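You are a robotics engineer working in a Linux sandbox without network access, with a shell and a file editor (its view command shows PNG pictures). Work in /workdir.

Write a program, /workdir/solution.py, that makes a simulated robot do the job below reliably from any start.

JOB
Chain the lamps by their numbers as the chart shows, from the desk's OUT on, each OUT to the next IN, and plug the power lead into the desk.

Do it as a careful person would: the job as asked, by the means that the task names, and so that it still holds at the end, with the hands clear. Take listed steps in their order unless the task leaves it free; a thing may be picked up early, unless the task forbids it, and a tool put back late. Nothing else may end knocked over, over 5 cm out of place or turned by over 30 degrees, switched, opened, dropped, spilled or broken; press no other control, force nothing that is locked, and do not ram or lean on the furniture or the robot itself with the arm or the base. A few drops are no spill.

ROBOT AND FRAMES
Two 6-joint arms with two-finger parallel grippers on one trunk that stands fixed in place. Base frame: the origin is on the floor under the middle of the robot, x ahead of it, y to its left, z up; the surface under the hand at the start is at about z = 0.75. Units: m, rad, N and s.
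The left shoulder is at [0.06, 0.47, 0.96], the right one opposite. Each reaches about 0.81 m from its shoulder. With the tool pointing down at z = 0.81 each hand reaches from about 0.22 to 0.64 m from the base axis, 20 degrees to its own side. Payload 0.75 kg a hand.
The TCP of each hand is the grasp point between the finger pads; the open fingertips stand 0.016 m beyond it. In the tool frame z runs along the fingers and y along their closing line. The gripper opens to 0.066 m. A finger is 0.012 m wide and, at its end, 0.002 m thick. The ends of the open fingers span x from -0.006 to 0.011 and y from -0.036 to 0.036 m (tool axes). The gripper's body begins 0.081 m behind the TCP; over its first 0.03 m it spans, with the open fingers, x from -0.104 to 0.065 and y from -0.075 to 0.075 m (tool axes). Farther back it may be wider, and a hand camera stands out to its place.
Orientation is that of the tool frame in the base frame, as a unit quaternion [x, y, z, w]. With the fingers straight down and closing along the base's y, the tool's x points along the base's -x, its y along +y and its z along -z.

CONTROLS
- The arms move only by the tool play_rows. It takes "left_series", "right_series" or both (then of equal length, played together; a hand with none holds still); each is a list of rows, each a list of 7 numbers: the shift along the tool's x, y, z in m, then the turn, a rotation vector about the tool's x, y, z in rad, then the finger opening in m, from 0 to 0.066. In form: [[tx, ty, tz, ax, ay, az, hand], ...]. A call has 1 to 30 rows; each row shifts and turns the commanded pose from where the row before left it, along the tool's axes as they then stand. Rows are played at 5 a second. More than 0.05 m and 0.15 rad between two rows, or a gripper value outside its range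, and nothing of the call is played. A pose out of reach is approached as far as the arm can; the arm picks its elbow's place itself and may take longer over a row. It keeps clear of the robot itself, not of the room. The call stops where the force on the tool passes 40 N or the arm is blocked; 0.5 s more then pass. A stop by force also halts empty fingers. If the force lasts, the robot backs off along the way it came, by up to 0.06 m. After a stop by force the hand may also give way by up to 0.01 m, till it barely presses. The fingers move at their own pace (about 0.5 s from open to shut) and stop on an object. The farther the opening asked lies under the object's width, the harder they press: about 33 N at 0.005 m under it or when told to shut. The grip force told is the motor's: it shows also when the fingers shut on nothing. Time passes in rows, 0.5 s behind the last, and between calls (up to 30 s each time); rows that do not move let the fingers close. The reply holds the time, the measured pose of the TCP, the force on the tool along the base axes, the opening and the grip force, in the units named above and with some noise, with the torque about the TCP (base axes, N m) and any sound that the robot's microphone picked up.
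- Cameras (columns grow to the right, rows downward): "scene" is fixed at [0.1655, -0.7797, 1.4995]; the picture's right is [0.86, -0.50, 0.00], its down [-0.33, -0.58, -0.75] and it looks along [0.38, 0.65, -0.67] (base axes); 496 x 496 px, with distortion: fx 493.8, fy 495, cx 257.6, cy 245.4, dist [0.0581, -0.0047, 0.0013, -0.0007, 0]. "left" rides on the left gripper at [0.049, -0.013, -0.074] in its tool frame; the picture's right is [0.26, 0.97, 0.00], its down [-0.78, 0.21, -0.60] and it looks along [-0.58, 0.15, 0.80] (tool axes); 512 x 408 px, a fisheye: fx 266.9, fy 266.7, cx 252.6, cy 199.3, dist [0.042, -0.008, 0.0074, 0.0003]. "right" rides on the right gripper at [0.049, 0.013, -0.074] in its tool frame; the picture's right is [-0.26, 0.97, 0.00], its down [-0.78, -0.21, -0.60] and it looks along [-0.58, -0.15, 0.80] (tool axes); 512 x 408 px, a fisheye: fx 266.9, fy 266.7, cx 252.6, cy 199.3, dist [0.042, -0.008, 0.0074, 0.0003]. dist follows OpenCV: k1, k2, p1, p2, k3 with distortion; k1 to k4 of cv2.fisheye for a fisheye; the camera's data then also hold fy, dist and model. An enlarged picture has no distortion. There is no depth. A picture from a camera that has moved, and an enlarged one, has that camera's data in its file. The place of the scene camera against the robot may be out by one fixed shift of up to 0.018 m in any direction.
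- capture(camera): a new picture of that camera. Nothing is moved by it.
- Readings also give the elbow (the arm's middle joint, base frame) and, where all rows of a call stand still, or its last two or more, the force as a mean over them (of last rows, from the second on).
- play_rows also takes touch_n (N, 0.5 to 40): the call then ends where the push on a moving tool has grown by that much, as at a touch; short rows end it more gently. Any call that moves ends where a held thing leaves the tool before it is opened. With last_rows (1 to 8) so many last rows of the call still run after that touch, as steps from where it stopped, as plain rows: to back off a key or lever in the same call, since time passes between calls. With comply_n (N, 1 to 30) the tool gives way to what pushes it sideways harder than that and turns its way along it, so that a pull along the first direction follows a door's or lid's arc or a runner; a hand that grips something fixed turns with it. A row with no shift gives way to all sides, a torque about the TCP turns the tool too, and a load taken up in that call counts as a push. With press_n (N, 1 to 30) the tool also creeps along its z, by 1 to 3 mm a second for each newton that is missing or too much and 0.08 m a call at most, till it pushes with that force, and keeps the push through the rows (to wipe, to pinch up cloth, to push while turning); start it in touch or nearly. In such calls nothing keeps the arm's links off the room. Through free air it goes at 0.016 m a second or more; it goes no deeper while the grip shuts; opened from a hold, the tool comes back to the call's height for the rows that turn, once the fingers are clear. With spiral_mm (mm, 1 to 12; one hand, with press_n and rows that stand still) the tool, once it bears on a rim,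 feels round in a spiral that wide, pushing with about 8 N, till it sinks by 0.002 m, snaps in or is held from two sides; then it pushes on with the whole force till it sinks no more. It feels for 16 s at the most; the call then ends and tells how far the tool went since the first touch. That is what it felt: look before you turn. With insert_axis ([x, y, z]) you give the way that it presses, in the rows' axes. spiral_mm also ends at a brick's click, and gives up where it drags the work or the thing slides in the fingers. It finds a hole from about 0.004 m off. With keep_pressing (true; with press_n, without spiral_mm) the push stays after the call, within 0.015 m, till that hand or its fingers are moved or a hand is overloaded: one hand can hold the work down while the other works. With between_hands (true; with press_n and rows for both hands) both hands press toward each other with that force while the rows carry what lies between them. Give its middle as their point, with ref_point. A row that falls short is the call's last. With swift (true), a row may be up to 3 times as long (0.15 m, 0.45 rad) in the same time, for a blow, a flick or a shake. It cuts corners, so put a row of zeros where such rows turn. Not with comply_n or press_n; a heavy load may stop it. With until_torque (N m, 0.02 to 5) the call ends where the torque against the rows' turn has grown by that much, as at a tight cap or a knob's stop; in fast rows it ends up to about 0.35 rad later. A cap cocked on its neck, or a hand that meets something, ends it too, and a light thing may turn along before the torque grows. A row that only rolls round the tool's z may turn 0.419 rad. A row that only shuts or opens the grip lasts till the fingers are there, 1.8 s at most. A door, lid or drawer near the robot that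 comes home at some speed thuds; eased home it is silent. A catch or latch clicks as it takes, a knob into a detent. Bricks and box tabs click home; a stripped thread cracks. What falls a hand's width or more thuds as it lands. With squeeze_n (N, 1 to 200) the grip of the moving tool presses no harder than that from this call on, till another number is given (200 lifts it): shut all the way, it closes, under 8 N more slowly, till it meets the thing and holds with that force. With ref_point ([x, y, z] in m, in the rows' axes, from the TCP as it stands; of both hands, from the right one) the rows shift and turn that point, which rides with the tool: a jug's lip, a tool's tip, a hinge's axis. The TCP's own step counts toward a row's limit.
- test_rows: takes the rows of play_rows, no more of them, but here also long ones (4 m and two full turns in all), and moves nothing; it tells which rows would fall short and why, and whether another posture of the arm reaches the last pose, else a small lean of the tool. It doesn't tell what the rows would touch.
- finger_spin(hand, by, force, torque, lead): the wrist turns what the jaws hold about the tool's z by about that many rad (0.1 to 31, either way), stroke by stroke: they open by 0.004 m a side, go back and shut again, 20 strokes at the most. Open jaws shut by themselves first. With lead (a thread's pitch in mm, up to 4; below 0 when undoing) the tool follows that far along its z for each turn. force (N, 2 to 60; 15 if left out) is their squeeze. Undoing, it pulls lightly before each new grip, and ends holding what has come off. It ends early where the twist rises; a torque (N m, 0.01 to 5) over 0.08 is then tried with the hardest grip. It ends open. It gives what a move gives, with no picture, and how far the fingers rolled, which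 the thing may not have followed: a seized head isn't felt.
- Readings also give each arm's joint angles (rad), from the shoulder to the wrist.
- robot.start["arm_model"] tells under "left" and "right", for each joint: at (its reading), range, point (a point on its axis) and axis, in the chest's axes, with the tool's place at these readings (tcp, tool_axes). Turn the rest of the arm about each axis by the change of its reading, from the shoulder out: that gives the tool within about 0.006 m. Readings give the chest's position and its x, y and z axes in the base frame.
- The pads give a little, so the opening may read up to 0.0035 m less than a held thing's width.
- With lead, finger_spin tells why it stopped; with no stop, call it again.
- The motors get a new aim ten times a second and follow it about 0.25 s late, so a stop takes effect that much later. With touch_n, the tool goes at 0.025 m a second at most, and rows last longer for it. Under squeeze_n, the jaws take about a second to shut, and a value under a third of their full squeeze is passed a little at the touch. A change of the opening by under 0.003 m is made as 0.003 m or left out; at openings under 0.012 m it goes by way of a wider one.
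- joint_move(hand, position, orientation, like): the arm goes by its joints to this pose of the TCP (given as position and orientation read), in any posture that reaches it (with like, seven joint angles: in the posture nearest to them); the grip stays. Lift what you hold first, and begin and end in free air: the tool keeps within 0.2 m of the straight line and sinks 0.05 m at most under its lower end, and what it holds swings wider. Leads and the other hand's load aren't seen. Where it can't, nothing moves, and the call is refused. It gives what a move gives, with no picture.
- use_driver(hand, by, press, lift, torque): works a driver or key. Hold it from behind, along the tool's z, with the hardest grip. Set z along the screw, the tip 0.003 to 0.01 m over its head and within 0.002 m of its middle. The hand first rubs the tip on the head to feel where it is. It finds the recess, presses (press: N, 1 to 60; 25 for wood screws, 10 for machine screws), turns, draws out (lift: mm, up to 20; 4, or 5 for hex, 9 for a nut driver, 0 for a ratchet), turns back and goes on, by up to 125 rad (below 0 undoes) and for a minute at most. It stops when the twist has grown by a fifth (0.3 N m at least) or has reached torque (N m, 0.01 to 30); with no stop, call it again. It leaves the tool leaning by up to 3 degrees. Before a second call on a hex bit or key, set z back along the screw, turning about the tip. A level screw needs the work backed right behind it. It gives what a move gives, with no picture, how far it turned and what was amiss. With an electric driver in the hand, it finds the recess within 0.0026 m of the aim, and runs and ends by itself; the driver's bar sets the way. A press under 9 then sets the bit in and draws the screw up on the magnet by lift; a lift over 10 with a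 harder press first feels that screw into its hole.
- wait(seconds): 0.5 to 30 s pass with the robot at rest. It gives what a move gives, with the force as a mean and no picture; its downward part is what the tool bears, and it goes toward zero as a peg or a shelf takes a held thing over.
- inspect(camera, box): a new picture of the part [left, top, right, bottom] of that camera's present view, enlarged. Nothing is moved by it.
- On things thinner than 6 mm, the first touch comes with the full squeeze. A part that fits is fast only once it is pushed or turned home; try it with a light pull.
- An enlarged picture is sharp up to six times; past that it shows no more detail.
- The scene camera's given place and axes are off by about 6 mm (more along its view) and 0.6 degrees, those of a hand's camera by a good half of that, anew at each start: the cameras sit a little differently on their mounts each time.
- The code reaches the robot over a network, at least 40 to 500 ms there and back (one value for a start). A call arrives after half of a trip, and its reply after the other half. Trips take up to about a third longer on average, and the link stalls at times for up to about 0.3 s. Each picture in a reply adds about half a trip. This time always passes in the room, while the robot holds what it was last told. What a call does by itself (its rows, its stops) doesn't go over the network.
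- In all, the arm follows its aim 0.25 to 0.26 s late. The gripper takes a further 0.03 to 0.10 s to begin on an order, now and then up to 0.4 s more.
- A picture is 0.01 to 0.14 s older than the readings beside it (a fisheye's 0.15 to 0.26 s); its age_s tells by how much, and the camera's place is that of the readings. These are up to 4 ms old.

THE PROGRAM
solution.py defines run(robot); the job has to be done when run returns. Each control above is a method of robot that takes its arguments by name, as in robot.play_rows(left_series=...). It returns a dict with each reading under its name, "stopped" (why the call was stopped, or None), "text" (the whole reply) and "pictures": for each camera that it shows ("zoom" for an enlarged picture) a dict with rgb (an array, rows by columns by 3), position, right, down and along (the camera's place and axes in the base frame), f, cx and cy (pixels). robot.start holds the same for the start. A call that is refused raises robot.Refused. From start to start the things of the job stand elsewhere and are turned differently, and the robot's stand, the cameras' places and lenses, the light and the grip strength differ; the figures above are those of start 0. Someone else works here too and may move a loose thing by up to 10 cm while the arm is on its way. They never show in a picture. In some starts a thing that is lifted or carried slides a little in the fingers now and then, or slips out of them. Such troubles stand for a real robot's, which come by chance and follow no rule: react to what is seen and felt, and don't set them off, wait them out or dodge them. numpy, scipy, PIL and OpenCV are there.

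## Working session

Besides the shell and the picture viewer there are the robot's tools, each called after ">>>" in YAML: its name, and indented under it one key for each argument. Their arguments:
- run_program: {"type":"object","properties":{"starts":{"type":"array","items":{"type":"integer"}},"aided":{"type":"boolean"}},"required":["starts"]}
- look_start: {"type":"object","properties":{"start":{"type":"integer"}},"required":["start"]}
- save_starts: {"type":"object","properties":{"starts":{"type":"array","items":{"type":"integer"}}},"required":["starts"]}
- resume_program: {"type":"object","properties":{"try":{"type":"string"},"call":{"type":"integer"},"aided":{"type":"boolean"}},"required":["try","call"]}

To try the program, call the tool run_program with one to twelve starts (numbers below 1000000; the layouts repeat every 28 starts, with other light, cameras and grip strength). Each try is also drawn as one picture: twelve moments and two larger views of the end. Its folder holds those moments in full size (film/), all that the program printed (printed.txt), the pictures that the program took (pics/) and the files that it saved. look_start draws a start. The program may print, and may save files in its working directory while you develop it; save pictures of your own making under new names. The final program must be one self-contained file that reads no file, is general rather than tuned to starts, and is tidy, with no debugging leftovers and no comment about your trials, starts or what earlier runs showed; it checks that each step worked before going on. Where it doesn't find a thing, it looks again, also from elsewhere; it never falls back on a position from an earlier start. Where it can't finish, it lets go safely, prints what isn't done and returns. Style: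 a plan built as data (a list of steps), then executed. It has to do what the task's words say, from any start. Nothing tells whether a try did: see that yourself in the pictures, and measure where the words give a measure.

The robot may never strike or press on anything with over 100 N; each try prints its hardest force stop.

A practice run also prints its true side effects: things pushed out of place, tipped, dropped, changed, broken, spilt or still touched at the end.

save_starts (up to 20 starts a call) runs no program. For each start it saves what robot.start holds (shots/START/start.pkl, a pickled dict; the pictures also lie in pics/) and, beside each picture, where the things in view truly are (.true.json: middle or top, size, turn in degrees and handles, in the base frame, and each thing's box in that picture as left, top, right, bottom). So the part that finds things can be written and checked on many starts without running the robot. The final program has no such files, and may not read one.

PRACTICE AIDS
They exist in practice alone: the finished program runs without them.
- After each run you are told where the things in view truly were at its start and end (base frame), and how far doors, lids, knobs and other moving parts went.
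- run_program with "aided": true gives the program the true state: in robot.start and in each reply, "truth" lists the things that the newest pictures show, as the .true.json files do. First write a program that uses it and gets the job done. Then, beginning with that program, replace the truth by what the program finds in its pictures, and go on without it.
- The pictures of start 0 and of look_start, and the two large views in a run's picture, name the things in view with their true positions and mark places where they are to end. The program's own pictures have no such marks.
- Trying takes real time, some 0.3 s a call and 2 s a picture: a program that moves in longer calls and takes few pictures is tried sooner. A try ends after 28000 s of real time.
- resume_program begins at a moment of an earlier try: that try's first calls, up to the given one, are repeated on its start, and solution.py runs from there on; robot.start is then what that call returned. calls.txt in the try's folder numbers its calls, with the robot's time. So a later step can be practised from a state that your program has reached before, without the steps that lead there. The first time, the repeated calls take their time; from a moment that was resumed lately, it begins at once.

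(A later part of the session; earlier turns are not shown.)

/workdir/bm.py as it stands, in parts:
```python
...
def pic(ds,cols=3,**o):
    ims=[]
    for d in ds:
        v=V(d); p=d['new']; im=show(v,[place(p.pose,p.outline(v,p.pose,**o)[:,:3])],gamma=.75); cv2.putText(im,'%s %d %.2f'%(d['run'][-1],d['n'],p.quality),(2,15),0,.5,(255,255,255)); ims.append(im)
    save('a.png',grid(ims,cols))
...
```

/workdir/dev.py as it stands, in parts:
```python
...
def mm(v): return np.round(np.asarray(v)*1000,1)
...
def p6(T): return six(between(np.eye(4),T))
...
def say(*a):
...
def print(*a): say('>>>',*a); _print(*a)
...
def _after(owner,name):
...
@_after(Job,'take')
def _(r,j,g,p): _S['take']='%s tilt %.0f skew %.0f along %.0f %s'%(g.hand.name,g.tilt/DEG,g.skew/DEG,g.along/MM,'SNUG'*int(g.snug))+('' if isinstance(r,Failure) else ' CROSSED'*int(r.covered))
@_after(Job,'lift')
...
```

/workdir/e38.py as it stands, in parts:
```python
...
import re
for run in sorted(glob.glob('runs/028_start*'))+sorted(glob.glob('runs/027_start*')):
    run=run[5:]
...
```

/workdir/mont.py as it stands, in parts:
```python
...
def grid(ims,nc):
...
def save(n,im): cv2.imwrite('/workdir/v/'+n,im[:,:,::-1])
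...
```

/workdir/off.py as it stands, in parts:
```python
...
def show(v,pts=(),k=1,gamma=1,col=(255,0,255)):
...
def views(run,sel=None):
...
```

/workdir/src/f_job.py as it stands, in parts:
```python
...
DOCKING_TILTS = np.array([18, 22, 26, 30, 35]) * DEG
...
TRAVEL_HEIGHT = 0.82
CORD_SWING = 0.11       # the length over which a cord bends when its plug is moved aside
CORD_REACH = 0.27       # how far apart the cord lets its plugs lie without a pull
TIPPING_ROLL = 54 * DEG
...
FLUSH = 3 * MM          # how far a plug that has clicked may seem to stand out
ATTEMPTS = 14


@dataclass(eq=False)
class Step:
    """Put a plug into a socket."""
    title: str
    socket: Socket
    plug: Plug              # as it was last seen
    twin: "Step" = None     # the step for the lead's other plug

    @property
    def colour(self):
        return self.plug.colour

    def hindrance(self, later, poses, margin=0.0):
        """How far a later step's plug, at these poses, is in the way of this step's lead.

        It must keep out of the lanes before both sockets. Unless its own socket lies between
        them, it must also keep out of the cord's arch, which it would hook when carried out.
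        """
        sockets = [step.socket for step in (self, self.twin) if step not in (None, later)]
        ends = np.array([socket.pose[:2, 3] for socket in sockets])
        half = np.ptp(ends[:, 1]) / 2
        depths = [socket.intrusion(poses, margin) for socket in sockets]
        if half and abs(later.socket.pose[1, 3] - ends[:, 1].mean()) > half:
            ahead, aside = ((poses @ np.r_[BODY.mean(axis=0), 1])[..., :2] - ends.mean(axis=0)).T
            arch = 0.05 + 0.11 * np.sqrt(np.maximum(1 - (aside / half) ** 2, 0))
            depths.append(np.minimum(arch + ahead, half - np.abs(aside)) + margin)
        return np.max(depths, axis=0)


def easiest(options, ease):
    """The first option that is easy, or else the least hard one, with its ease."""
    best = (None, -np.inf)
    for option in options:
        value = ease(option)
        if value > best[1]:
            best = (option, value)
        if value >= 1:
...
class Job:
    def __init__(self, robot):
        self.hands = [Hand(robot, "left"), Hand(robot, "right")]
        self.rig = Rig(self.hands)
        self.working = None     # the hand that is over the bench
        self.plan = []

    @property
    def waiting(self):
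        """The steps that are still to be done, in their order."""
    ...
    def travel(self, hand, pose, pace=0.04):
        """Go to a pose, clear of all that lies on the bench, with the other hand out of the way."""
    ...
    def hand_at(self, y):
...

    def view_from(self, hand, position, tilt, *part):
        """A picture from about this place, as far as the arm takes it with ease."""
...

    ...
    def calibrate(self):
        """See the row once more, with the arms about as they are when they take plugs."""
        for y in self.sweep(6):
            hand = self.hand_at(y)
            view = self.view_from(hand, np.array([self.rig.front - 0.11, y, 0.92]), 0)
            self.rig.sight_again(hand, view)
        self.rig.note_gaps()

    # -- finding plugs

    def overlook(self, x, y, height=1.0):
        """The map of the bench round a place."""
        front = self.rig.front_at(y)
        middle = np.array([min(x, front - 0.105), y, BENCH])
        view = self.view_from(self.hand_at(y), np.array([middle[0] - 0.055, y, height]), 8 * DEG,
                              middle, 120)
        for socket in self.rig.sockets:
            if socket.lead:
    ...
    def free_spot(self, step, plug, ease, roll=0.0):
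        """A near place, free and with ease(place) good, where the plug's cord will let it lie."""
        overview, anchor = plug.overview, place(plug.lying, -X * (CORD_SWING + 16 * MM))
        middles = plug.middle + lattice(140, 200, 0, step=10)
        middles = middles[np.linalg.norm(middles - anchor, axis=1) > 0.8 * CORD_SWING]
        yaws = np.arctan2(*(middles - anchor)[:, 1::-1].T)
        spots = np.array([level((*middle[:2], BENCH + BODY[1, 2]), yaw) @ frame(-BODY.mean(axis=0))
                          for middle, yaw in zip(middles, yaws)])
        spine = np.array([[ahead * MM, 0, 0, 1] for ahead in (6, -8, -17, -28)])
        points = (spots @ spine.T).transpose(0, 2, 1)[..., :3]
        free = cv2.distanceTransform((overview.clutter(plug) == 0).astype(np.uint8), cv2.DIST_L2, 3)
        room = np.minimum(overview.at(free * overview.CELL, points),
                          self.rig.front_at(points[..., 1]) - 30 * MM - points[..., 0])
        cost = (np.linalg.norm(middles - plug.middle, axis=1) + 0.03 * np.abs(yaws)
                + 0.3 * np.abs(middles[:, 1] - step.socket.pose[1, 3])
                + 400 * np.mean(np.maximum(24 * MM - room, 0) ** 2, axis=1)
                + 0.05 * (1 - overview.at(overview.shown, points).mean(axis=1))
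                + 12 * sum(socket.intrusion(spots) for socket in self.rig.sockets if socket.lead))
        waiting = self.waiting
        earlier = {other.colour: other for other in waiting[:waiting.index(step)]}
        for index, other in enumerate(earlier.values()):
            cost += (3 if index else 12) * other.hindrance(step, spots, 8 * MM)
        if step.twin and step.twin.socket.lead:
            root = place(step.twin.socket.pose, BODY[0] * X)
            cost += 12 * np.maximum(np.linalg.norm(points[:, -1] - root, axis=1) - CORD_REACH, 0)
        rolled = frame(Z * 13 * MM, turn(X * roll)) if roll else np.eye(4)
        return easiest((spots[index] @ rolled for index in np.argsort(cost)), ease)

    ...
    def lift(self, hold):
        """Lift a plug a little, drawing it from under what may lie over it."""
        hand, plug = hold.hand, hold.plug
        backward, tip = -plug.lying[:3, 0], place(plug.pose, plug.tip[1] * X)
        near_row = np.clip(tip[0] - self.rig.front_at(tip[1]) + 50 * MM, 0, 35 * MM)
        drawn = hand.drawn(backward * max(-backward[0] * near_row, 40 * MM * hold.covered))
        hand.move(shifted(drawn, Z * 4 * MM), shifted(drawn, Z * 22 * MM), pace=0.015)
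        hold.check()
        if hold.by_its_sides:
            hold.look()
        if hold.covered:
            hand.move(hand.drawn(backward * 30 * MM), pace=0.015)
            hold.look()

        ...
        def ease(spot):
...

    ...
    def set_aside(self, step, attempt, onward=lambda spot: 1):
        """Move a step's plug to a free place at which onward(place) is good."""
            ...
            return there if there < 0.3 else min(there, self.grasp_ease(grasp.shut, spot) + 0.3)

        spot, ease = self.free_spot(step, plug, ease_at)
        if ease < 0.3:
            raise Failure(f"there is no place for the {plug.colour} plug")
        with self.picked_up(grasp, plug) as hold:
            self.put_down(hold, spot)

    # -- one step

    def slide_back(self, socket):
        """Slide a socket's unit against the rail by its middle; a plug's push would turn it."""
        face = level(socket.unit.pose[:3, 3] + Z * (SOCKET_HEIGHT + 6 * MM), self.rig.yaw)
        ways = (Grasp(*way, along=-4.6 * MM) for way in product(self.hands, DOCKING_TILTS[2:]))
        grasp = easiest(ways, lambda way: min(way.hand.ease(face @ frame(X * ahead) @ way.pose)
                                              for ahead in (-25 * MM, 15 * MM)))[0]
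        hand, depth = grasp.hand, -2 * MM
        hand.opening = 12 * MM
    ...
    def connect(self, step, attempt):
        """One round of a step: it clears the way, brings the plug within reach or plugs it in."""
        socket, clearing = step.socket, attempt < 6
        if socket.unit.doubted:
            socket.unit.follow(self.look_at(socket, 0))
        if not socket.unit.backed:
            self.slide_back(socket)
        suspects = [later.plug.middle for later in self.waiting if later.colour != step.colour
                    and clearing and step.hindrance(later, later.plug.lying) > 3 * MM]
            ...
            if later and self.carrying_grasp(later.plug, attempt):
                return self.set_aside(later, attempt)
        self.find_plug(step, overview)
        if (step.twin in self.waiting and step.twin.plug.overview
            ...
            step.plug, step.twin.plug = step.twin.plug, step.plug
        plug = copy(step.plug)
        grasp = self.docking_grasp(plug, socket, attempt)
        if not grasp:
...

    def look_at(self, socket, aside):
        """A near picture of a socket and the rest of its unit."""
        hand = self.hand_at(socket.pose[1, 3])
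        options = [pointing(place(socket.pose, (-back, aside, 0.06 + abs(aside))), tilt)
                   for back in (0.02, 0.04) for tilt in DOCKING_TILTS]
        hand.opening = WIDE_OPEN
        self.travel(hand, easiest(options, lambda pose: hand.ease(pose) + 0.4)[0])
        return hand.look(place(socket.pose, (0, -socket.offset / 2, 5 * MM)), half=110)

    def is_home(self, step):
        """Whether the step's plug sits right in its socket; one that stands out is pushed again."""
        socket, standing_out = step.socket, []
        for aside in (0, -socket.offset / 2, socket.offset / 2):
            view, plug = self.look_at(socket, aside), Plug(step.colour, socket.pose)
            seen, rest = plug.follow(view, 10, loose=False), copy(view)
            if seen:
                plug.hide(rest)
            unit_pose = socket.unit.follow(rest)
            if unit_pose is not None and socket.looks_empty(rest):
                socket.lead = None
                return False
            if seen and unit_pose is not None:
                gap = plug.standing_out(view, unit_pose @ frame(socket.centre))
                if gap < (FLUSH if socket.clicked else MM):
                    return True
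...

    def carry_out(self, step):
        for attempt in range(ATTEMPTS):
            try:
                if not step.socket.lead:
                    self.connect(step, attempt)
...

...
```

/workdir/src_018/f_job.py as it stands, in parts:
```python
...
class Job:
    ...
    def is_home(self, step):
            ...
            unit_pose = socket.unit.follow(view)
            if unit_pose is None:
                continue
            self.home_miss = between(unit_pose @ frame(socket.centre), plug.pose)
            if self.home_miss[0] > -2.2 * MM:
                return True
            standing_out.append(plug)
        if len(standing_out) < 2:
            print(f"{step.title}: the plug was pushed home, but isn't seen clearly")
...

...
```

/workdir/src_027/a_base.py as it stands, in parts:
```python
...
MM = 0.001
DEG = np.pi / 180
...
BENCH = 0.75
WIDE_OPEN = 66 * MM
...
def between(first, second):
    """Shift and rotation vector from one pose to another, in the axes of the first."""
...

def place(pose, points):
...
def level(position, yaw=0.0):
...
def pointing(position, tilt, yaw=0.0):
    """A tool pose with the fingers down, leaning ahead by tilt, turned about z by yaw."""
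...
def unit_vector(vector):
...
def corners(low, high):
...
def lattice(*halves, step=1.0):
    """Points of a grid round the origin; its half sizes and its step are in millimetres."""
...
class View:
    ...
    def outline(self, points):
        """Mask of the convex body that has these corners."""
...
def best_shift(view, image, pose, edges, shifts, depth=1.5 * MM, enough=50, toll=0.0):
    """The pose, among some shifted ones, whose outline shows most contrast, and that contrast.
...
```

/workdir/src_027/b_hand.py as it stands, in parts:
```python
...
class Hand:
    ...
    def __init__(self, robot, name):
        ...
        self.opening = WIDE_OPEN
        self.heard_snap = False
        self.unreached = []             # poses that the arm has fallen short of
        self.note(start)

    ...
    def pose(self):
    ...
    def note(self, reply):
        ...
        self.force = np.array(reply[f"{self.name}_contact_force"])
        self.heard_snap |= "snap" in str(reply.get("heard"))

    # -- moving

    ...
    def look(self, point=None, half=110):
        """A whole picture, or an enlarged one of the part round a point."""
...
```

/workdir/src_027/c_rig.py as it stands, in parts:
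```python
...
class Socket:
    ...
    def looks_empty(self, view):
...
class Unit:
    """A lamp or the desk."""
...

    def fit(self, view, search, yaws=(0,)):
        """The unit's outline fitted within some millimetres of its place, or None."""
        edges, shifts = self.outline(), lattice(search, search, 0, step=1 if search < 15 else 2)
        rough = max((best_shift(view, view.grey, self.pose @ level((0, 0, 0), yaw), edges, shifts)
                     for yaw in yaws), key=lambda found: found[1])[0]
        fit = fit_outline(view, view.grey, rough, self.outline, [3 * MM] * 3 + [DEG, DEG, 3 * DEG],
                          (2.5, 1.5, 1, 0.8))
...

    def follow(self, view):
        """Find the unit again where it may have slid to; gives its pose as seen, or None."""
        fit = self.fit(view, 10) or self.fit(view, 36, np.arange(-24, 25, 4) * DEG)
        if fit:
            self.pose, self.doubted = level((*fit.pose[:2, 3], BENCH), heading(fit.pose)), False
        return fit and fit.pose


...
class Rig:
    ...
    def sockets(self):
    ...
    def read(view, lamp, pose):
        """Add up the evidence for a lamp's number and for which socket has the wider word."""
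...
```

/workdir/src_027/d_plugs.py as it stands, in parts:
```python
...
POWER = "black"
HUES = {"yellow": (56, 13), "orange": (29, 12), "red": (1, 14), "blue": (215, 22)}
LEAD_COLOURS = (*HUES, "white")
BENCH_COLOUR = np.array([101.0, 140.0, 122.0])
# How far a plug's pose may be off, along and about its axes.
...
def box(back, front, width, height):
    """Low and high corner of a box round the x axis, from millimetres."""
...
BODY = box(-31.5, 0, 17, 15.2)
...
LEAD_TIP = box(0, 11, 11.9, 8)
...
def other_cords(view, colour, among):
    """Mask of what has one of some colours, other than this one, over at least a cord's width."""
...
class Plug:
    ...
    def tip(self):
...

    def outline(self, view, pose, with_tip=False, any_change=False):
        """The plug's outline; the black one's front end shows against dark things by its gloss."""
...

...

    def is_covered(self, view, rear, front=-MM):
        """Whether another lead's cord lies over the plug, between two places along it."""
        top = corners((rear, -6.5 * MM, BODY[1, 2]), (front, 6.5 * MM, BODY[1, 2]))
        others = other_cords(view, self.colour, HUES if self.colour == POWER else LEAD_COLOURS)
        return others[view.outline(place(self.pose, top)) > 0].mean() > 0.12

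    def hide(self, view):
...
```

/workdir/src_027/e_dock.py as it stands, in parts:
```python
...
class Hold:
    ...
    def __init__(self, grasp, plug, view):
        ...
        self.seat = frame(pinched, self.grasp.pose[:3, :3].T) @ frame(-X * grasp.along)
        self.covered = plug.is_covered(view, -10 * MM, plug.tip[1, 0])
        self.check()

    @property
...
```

```bash
cd /workdir && cp -r src src_028 && cat > e39.py <<'EOF'
from off import *
ims=[];rows=[]
for run in sorted(glob.glob('runs/028_start*'))+sorted(glob.glob('runs/027_start*')):
    run=run[5:]
    V=[v for v in views(run,'take<')]
    for v in V[1::2]:
        if not v.follows: continue
        f=v.follows[-1]; p=Plug(f['colour'],f['pose'])
        others=other_cords(v,p.colour,HUES if p.colour==POWER else LEAD_COLOURS)
        top=corners((-58*MM,-14*MM,0),(-22*MM,14*MM,0))
        s=others[v.outline(place(p.pose,top))>0].mean()
        rows.append(s)
        if s>0.03:
            im=show(v,[place(p.pose,top)],gamma=.75); im=cv2.resize(im,(240,240)); cv2.putText(im,'%s %d %.2f'%(run[1:3]+'/'+run[9:],v.n,s),(2,14),0,.5,(255,255,255),2); ims.append((s,im))
print(len(rows),len(ims))
ims.sort(key=lambda e:e[0])
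save('a.png',grid([i for _,i in ims],7))
EOF
python3 e39.py
```

```text
299 32
```

View /workdir/v/a.png

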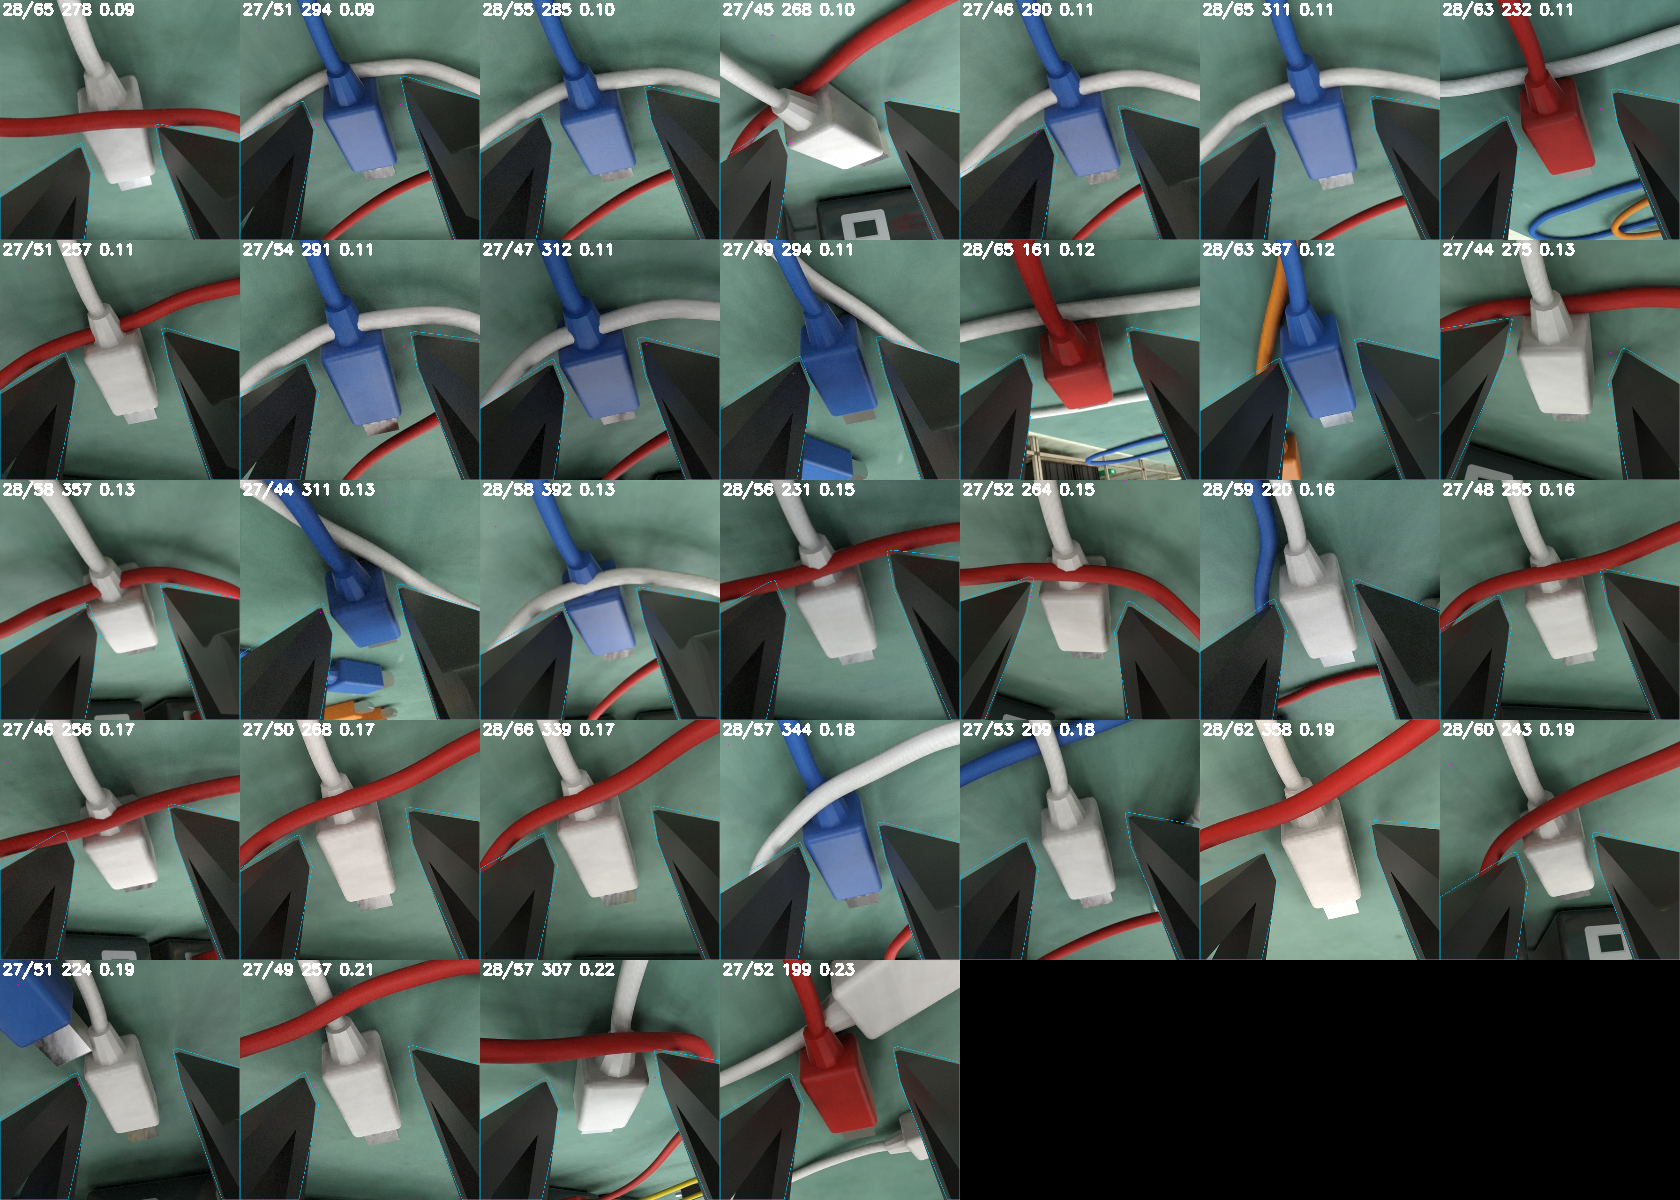

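```bash
cd /workdir && cat > p2.py <<'EOF'
def sub(f,a,b):
    s=open('src/'+f).read(); assert s.count(a)==1,(f,a,s.count(a)); open('src/'+f,'w').write(s.replace(a,b))
# sounds
sub('b_hand.py','''        self.heard_snap = False
        self.unreached''','''        self.heard_snap = False         # a plug going home
        self.pops = 0                   # plugs coming out
        self.unreached''')
sub('b_hand.py','''        self.heard_snap |= "snap" in str(reply.get("heard"))
''','''        self.heard_snap |= "snap" in str(reply.get("heard"))
        self.pops += "pop" in str(reply.get("heard"))
''')
# units
sub('c_rig.py','''    def fit(self, view, search, yaws=(0,)):
        """The unit's outline fitted within some millimetres of its place, or None."""
        edges, shifts = self.outline(), lattice(search, search, 0, step=1 if search < 15 else 2)
        rough = max((best_shift(view, view.grey, self.pose @ level((0, 0, 0), yaw), edges, shifts)
                     for yaw in yaws), key=lambda found: found[1])[0]
''','''    def fit(self, view, search, yaws=(0,), forward=0.0):
        """The unit's outline fitted within some millimetres of its place, or None."""
        edges, shifts = self.outline(), lattice(search, search, 0, step=1 if search < 15 else 2)
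        rough = max((best_shift(view, view.grey, self.pose @ level(-X * forward, yaw), edges, shifts)
                     for yaw in yaws), key=lambda found: found[1])[0]
''')
sub('c_rig.py','''    def follow(self, view):
        """Find the unit again where it may have slid to; gives its pose as seen, or None."""
        fit = self.fit(view, 10) or self.fit(view, 36, np.arange(-24, 25, 4) * DEG)
        if fit:
''','''    def follow(self, view, forward=0.0):
        """Find the unit again where it may have slid to; gives its pose as seen, or None."""
        fit = self.fit(view, 10) or self.fit(view, 36, np.arange(-24, 25, 4) * DEG, forward)
        if fit:
            self.backed &= between(self.pose, fit.pose)[0] > -8 * MM
''')
# plugs
sub('d_plugs.py','''BENCH_COLOUR =''','''CORD_SWING = 0.11       # the length over which a cord bends when its plug is moved aside
BENCH_COLOUR =''')
sub('d_plugs.py','''    def outline(self, view, pose, with_tip=False''','''    @property
    def anchor(self):
        """The point of the cord round which the plug swings when it is moved aside."""
        return place(self.lying, -X * (CORD_SWING + 16 * MM))

    def outline(self, view, pose, with_tip=False''')
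sub('d_plugs.py','''    def is_covered(self, view, rear, front=-MM):
        """Whether another lead's cord lies over the plug, between two places along it."""
        top = corners((rear, -6.5 * MM, BODY[1, 2]), (front, 6.5 * MM, BODY[1, 2]))
        others = other_cords(view, self.colour, HUES if self.colour == POWER else LEAD_COLOURS)
        return others[view.outline(place(self.pose, top)) > 0].mean() > 0.12
''','''    def foreign_share(self, view, low, high):
        """How much of a patch, given in the plug's frame, shows other leads."""
        others = other_cords(view, self.colour, HUES if self.colour == POWER else LEAD_COLOURS)
        return others[view.outline(place(self.pose, corners(low, high))) > 0].mean()

    def is_covered(self, view, rear, front=-MM):
        """Whether another lead's cord lies over the plug, between two places along it."""
        top = BODY[1, 2]
        return self.foreign_share(view, (rear, -6.5 * MM, top), (front, 6.5 * MM, top)) > 0.12

    def is_hemmed_in(self, view):
        """Whether another lead's cord passes close behind the plug."""
        return self.foreign_share(view, *box(-58, -22, 28, 0)) > 0.05
''')
sub('e_dock.py','''        self.covered = plug.is_covered(view, -10 * MM, plug.tip[1, 0])
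''','''        self.covered = plug.is_covered(view, -10 * MM, plug.tip[1, 0])
        self.hemmed_in = plug.is_hemmed_in(view)
''')
# job
sub('f_job.py','''CORD_SWING = 0.11       # the length over which a cord bends when its plug is moved aside
''','''LAYING_DEPTH = 0.235    # how far before the row plugs are laid down, clear of the bench's edge
''')
sub('f_job.py','''ATTEMPTS = 14
''','''ATTEMPTS = 14
MOST_MENDS = 3
''')
sub('f_job.py','''        return np.max(depths, axis=0)

''','''        return np.max(depths, axis=0)

    def crossing(self, target, twin_pose):
        """How far the cord reaches over the lead's other plug when this one is at a place."""
        anchor = self.plug.anchor
        side = np.sign(self.socket.pose[1, 3] - self.twin.socket.pose[1, 3])
        ends = place(twin_pose, np.outer((LEAD_TIP[1, 0], BODY[0, 0]), X))
        return np.max((ends - anchor) @ unit_vector(np.cross(Z, target - anchor)) * side)

''')
sub('f_job.py','''        self.plan = []

''','''        self.plan = []
        self.mends = 0          # how many of the pops that were heard have been seen to

''')
sub('f_job.py','''    # -- finding plugs
''','''    def look_at(self, socket, aside):
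        """A near picture of a socket and the rest of its unit."""
        hand = self.hand_at(socket.pose[1, 3])
        options = [pointing(place(socket.pose, (-back, aside, 0.06 + abs(aside))), tilt)
                   for back in (0.02, 0.04) for tilt in DOCKING_TILTS]
        hand.opening = WIDE_OPEN
        self.travel(hand, easiest(options, lambda pose: hand.ease(pose) + 0.4)[0])
        return hand.look(place(socket.pose, (0, -socket.offset / 2, 5 * MM)), half=110)

    def find_unit(self, socket):
        """Find a socket's unit anew, first from afar, as a cord may have dragged it forward."""
        x, y = socket.unit.pose[:2, 3]
        view = self.view_from(self.hand_at(y), np.array([x - 0.13, y, 0.93]), 20 * DEG)
        any(socket.unit.follow(view, forward) is not None for forward in (0, 0.06))
        socket.unit.follow(self.look_at(socket, 0))

    # -- finding plugs
''')
s=open('src/f_job.py').read()
a=s.rindex('    def look_at('); b=s.index('    def is_home(')
open('src/f_job.py','w').write(s[:a]+s[b:])
sub('f_job.py','''        overview, anchor = plug.overview, place(plug.lying, -X * (CORD_SWING + 16 * MM))
        middles = plug.middle + lattice(140, 200, 0, step=10)
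        middles = middles[np.linalg.norm(middles - anchor, axis=1) > 0.8 * CORD_SWING]
''','''        overview, anchor = plug.overview, plug.anchor
        middles = plug.middle + lattice(140, 200, 0, step=10)
        middles = middles[(np.linalg.norm(middles - anchor, axis=1) > 0.8 * CORD_SWING)
                          & (middles[:, 0] > self.rig.front - LAYING_DEPTH)]
''')
sub('f_job.py','''            cost += 12 * np.maximum(np.linalg.norm(points[:, -1] - root, axis=1) - CORD_REACH, 0)
''','''            pull = np.maximum(np.linalg.norm(points[:, -1] - root, axis=1) - CORD_REACH, 0)
            slack = pull < pull.min() + 20 * MM
            spots, cost = spots[slack], (cost + 12 * pull)[slack]
''')
sub('f_job.py','''        drawn = hand.drawn(backward * max(-backward[0] * near_row, 40 * MM * hold.covered))
''','''        from_under = (15 if hold.hemmed_in else 40) * MM * hold.covered
        drawn = hand.drawn(backward * max(-backward[0] * near_row, from_under))
''')
sub('f_job.py','''    # -- one step
''','''    def make_way(self, step, target, attempt):
        """Move the lead's other plug on if this one would pass over it; tells whether it did.

        A cord that gets crossed draws into a loop, which leaves it too short.
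        """
        twin = step.twin
        if twin not in self.waiting or not twin.plug.overview:
            return False
        now, then = (step.crossing(at, twin.plug.lying) for at in (step.plug.middle, target))
        if now > 0 or then < 5 * MM:
            return False
        self.set_aside(twin, attempt, lambda spot: -np.sign(step.crossing(target, spot) + 30 * MM))
        return True

    # -- one step
''')
sub('f_job.py','''        if socket.unit.doubted:
            socket.unit.follow(self.look_at(socket, 0))
        if not socket.unit.backed:''','''        if not socket.unit.backed:''')
sub('f_job.py','''                return self.set_aside(later, attempt)
''','''                spot = self.free_spot(later, later.plug, lambda _: 1)[0]
                return self.make_way(later, spot[:3, 3], attempt) or self.set_aside(later, attempt)
''')
sub('f_job.py','''        plug = copy(step.plug)
''','''        if clearing and self.make_way(step, place(socket.pose, -X * 45 * MM), attempt):
            return None
        plug = copy(step.plug)
''')
sub('f_job.py','''            if unit_pose is not None and socket.looks_empty(rest):
                socket.lead = None
                return False
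            if seen and unit_pose is not None:
''','''            if unit_pose is None:
                self.find_unit(socket)
            elif socket.looks_empty(rest):
                socket.lead = None
                return False
            elif seen:
''')
sub('f_job.py','''    def carry_out(self, step):
        for attempt in range(ATTEMPTS):
            try:
''','''    def mend(self):
        """After the pop of a plug coming out, go over the steps that were done."""
        if self.mends < min(sum(hand.pops for hand in self.hands), MOST_MENDS):
            self.mends += 1
            for unit in self.rig.units:
                unit.doubted = True
            for step in [step for step in dict.fromkeys(self.plan) if step.socket.lead]:
                self.carry_out(step)

    def carry_out(self, step):
        for attempt in range(ATTEMPTS):
            try:
                self.mend()
                if step.socket.unit.doubted:
                    self.find_unit(step.socket)
''')
EOF
python3 p2.py && awk 'length>100{print FILENAME": "FNR}' src/*.py; sed -n '/def connect/,/def make_plan/p' src/f_job.py
```

```text
src/c_rig.py: 95
    def connect(self, step, attempt):
        """One round of a step: it clears the way, brings the plug within reach or plugs it in."""
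        socket, clearing = step.socket, attempt < 6
        if not socket.unit.backed:
            self.slide_back(socket)
        suspects = [later.plug.middle for later in self.waiting if later.colour != step.colour
                    and clearing and step.hindrance(later, later.plug.lying) > 3 * MM]
        for position in (*suspects, socket.pose[:3, 3]):
            overview = self.overlook(*position[:2])
            later = clearing and self.in_the_way(step, overview)
            if later and self.carrying_grasp(later.plug, attempt):
                spot = self.free_spot(later, later.plug, lambda _: 1)[0]
                return self.make_way(later, spot[:3, 3], attempt) or self.set_aside(later, attempt)
        self.find_plug(step, overview)
        if (step.twin in self.waiting and step.twin.plug.overview
                and (attempt == 10 or not self.carrying_grasp(step.plug, attempt))):
            step.plug, step.twin.plug = step.twin.plug, step.plug
        if clearing and self.make_way(step, place(socket.pose, -X * 45 * MM), attempt):
            return None
        plug = copy(step.plug)
        grasp = self.docking_grasp(plug, socket, attempt)
        if not grasp:
            docker = self.best_docker(socket)
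            return self.set_aside(step, attempt, lambda spot: self.grasp_ease(docker, spot))
        with self.picked_up(grasp, step.plug) as hold:
            if hold.covered or not hold.by_its_sides:
                return self.lay_free(step, hold, plug)
            docking = Docking(hold, socket)
            self.travel(hold.hand, docking.approach(-STAND_OFF - 15 * MM, (0, 10 * MM)), pace=0.025)
            docking.enter()
        socket.lead, socket.grasp = plug.colour, Grasp(grasp.hand, grasp.tilt)
        socket.unit.backed = socket.clicked = docking.push_home()
        return self.let_go(hold.hand)

    def is_home(self, step):
        """Whether the step's plug sits right in its socket; one that stands out is pushed again."""
        socket, standing_out = step.socket, []
        for aside in (0, -socket.offset / 2, socket.offset / 2):
            view, plug = self.look_at(socket, aside), Plug(step.colour, socket.pose)
            seen, rest = plug.follow(view, 10, loose=False), copy(view)
            if seen:
                plug.hide(rest)
            unit_pose = socket.unit.follow(rest)
            if unit_pose is None:
                self.find_unit(socket)
            elif socket.looks_empty(rest):
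                socket.lead = None
                return False
            elif seen:
                gap = plug.standing_out(view, unit_pose @ frame(socket.centre))
                if gap < (FLUSH if socket.clicked else MM):
                    return True
                standing_out.append((gap, plug))
        if socket.clicked and len(standing_out) < 2:
            print(f"{step.title}: the plug has clicked, but isn't seen clearly")
            return True
        if not standing_out:
            socket.lead = None
            return False
        gap, plug = min(standing_out, key=lambda entry: entry[0])
        docking = Docking(self.take(socket.grasp, plug), socket)
        docking.observe(with_tip=False)
        socket.clicked = docking.push_home() or (socket.clicked and gap < FLUSH + MM)
        self.let_go(docking.hand)
        return socket.clicked

    def mend(self):
        """After the pop of a plug coming out, go over the steps that were done."""
        if self.mends < min(sum(hand.pops for hand in self.hands), MOST_MENDS):
            self.mends += 1
            for unit in self.rig.units:
                unit.doubted = True
            for step in [step for step in dict.fromkeys(self.plan) if step.socket.lead]:
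                self.carry_out(step)

    def carry_out(self, step):
        for attempt in range(ATTEMPTS):
            try:
                self.mend()
                if step.socket.unit.doubted:
                    self.find_unit(step.socket)
                if not step.socket.lead:
                    self.connect(step, attempt)
                if step.socket.lead and self.is_home(step):
                    return
            except Failure as failure:
                print(f"{step.title}: {failure}")
                step.socket.unit.doubted = True
                if self.working:
                    self.let_go(self.working)
        raise Failure(f"{step.title} couldn't be plugged")

    def make_plan(self, leads):
```

```bash
cd /workdir && cat > p3.py <<'EOF'
def sub(f,a,b):
    s=open('src/'+f).read(); assert s.count(a)==1,(f,a,s.count(a)); open('src/'+f,'w').write(s.replace(a,b))
sub('c_rig.py','''        rough = max((best_shift(view, view.grey, self.pose @ level(-X * forward, yaw), edges, shifts)
                     for yaw in yaws), key=lambda found: found[1])[0]
''','''        starts = [self.pose @ level(-X * forward, yaw) for yaw in yaws]
        rough = max((best_shift(view, view.grey, start, edges, shifts) for start in starts),
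                    key=lambda found: found[1])[0]
''')
sub('f_job.py','''        any(socket.unit.follow(view, forward) is not None for forward in (0, 0.06))
''','''        if socket.unit.follow(view) is None:
            socket.unit.follow(view, forward=0.06)
''')
sub('f_job.py','''        self.set_aside(twin, attempt, lambda spot: -np.sign(step.crossing(target, spot) + 30 * MM))
''','''        self.set_aside(twin, attempt,
                       lambda spot: 1 if step.crossing(target, spot) < -30 * MM else -1)
''')
EOF
python3 p3.py && awk 'length>100{print FILENAME": "FNR}' src/*.py
cat >> dev.py <<'EOF'
@_after(Job,'make_way')
def _(r,j,s,t,a):
    if r: say('MADE WAY for',s.title,mm(t[:2]),r)
@_after(Job,'find_unit')
def _(r,j,s): say('FIND UNIT',p6(s.unit.pose),'backed',s.unit.backed,'doubted',s.unit.doubted)
EOF
sed -i "s/' CROSSED'\*int(r.covered))/' CROSSED'*int(r.covered)+' HEMMED'*int(r.hemmed_in))/" dev.py
cat > e40.py <<'EOF'
from off import *
import time as T
for n in (238,260,627):
  for v in views('028_start62',{n}):
    u=Unit(level((0.505,0.149,BENCH))); u.sockets[0].lead='yellow'; u.sockets[1].lead='red'
    t=T.time(); r=u.follow(v); print(n,r is not None,T.time()-t)
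    if r is None: r=u.follow(v,forward=0.06); print(r is not None,p6(u.pose),u.backed,T.time()-t)
EOF
python3 e40.py; sh build.sh; cat exp.py
```

```text
238 False 0.39025425910949707
True  446.7  112.1  750.0 |   0.0   0.0  19.2 False 0.7746689319610596
260 False 0.40041303634643555
True  446.5  112.1  750.0 |   0.0   0.0  19.1 False 0.8312466144561768
627 False 0.44417691230773926
True  435.8  159.7  750.0 |   0.0   0.0 -11.8 False 0.8982498645782471
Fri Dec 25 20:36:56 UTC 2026
```

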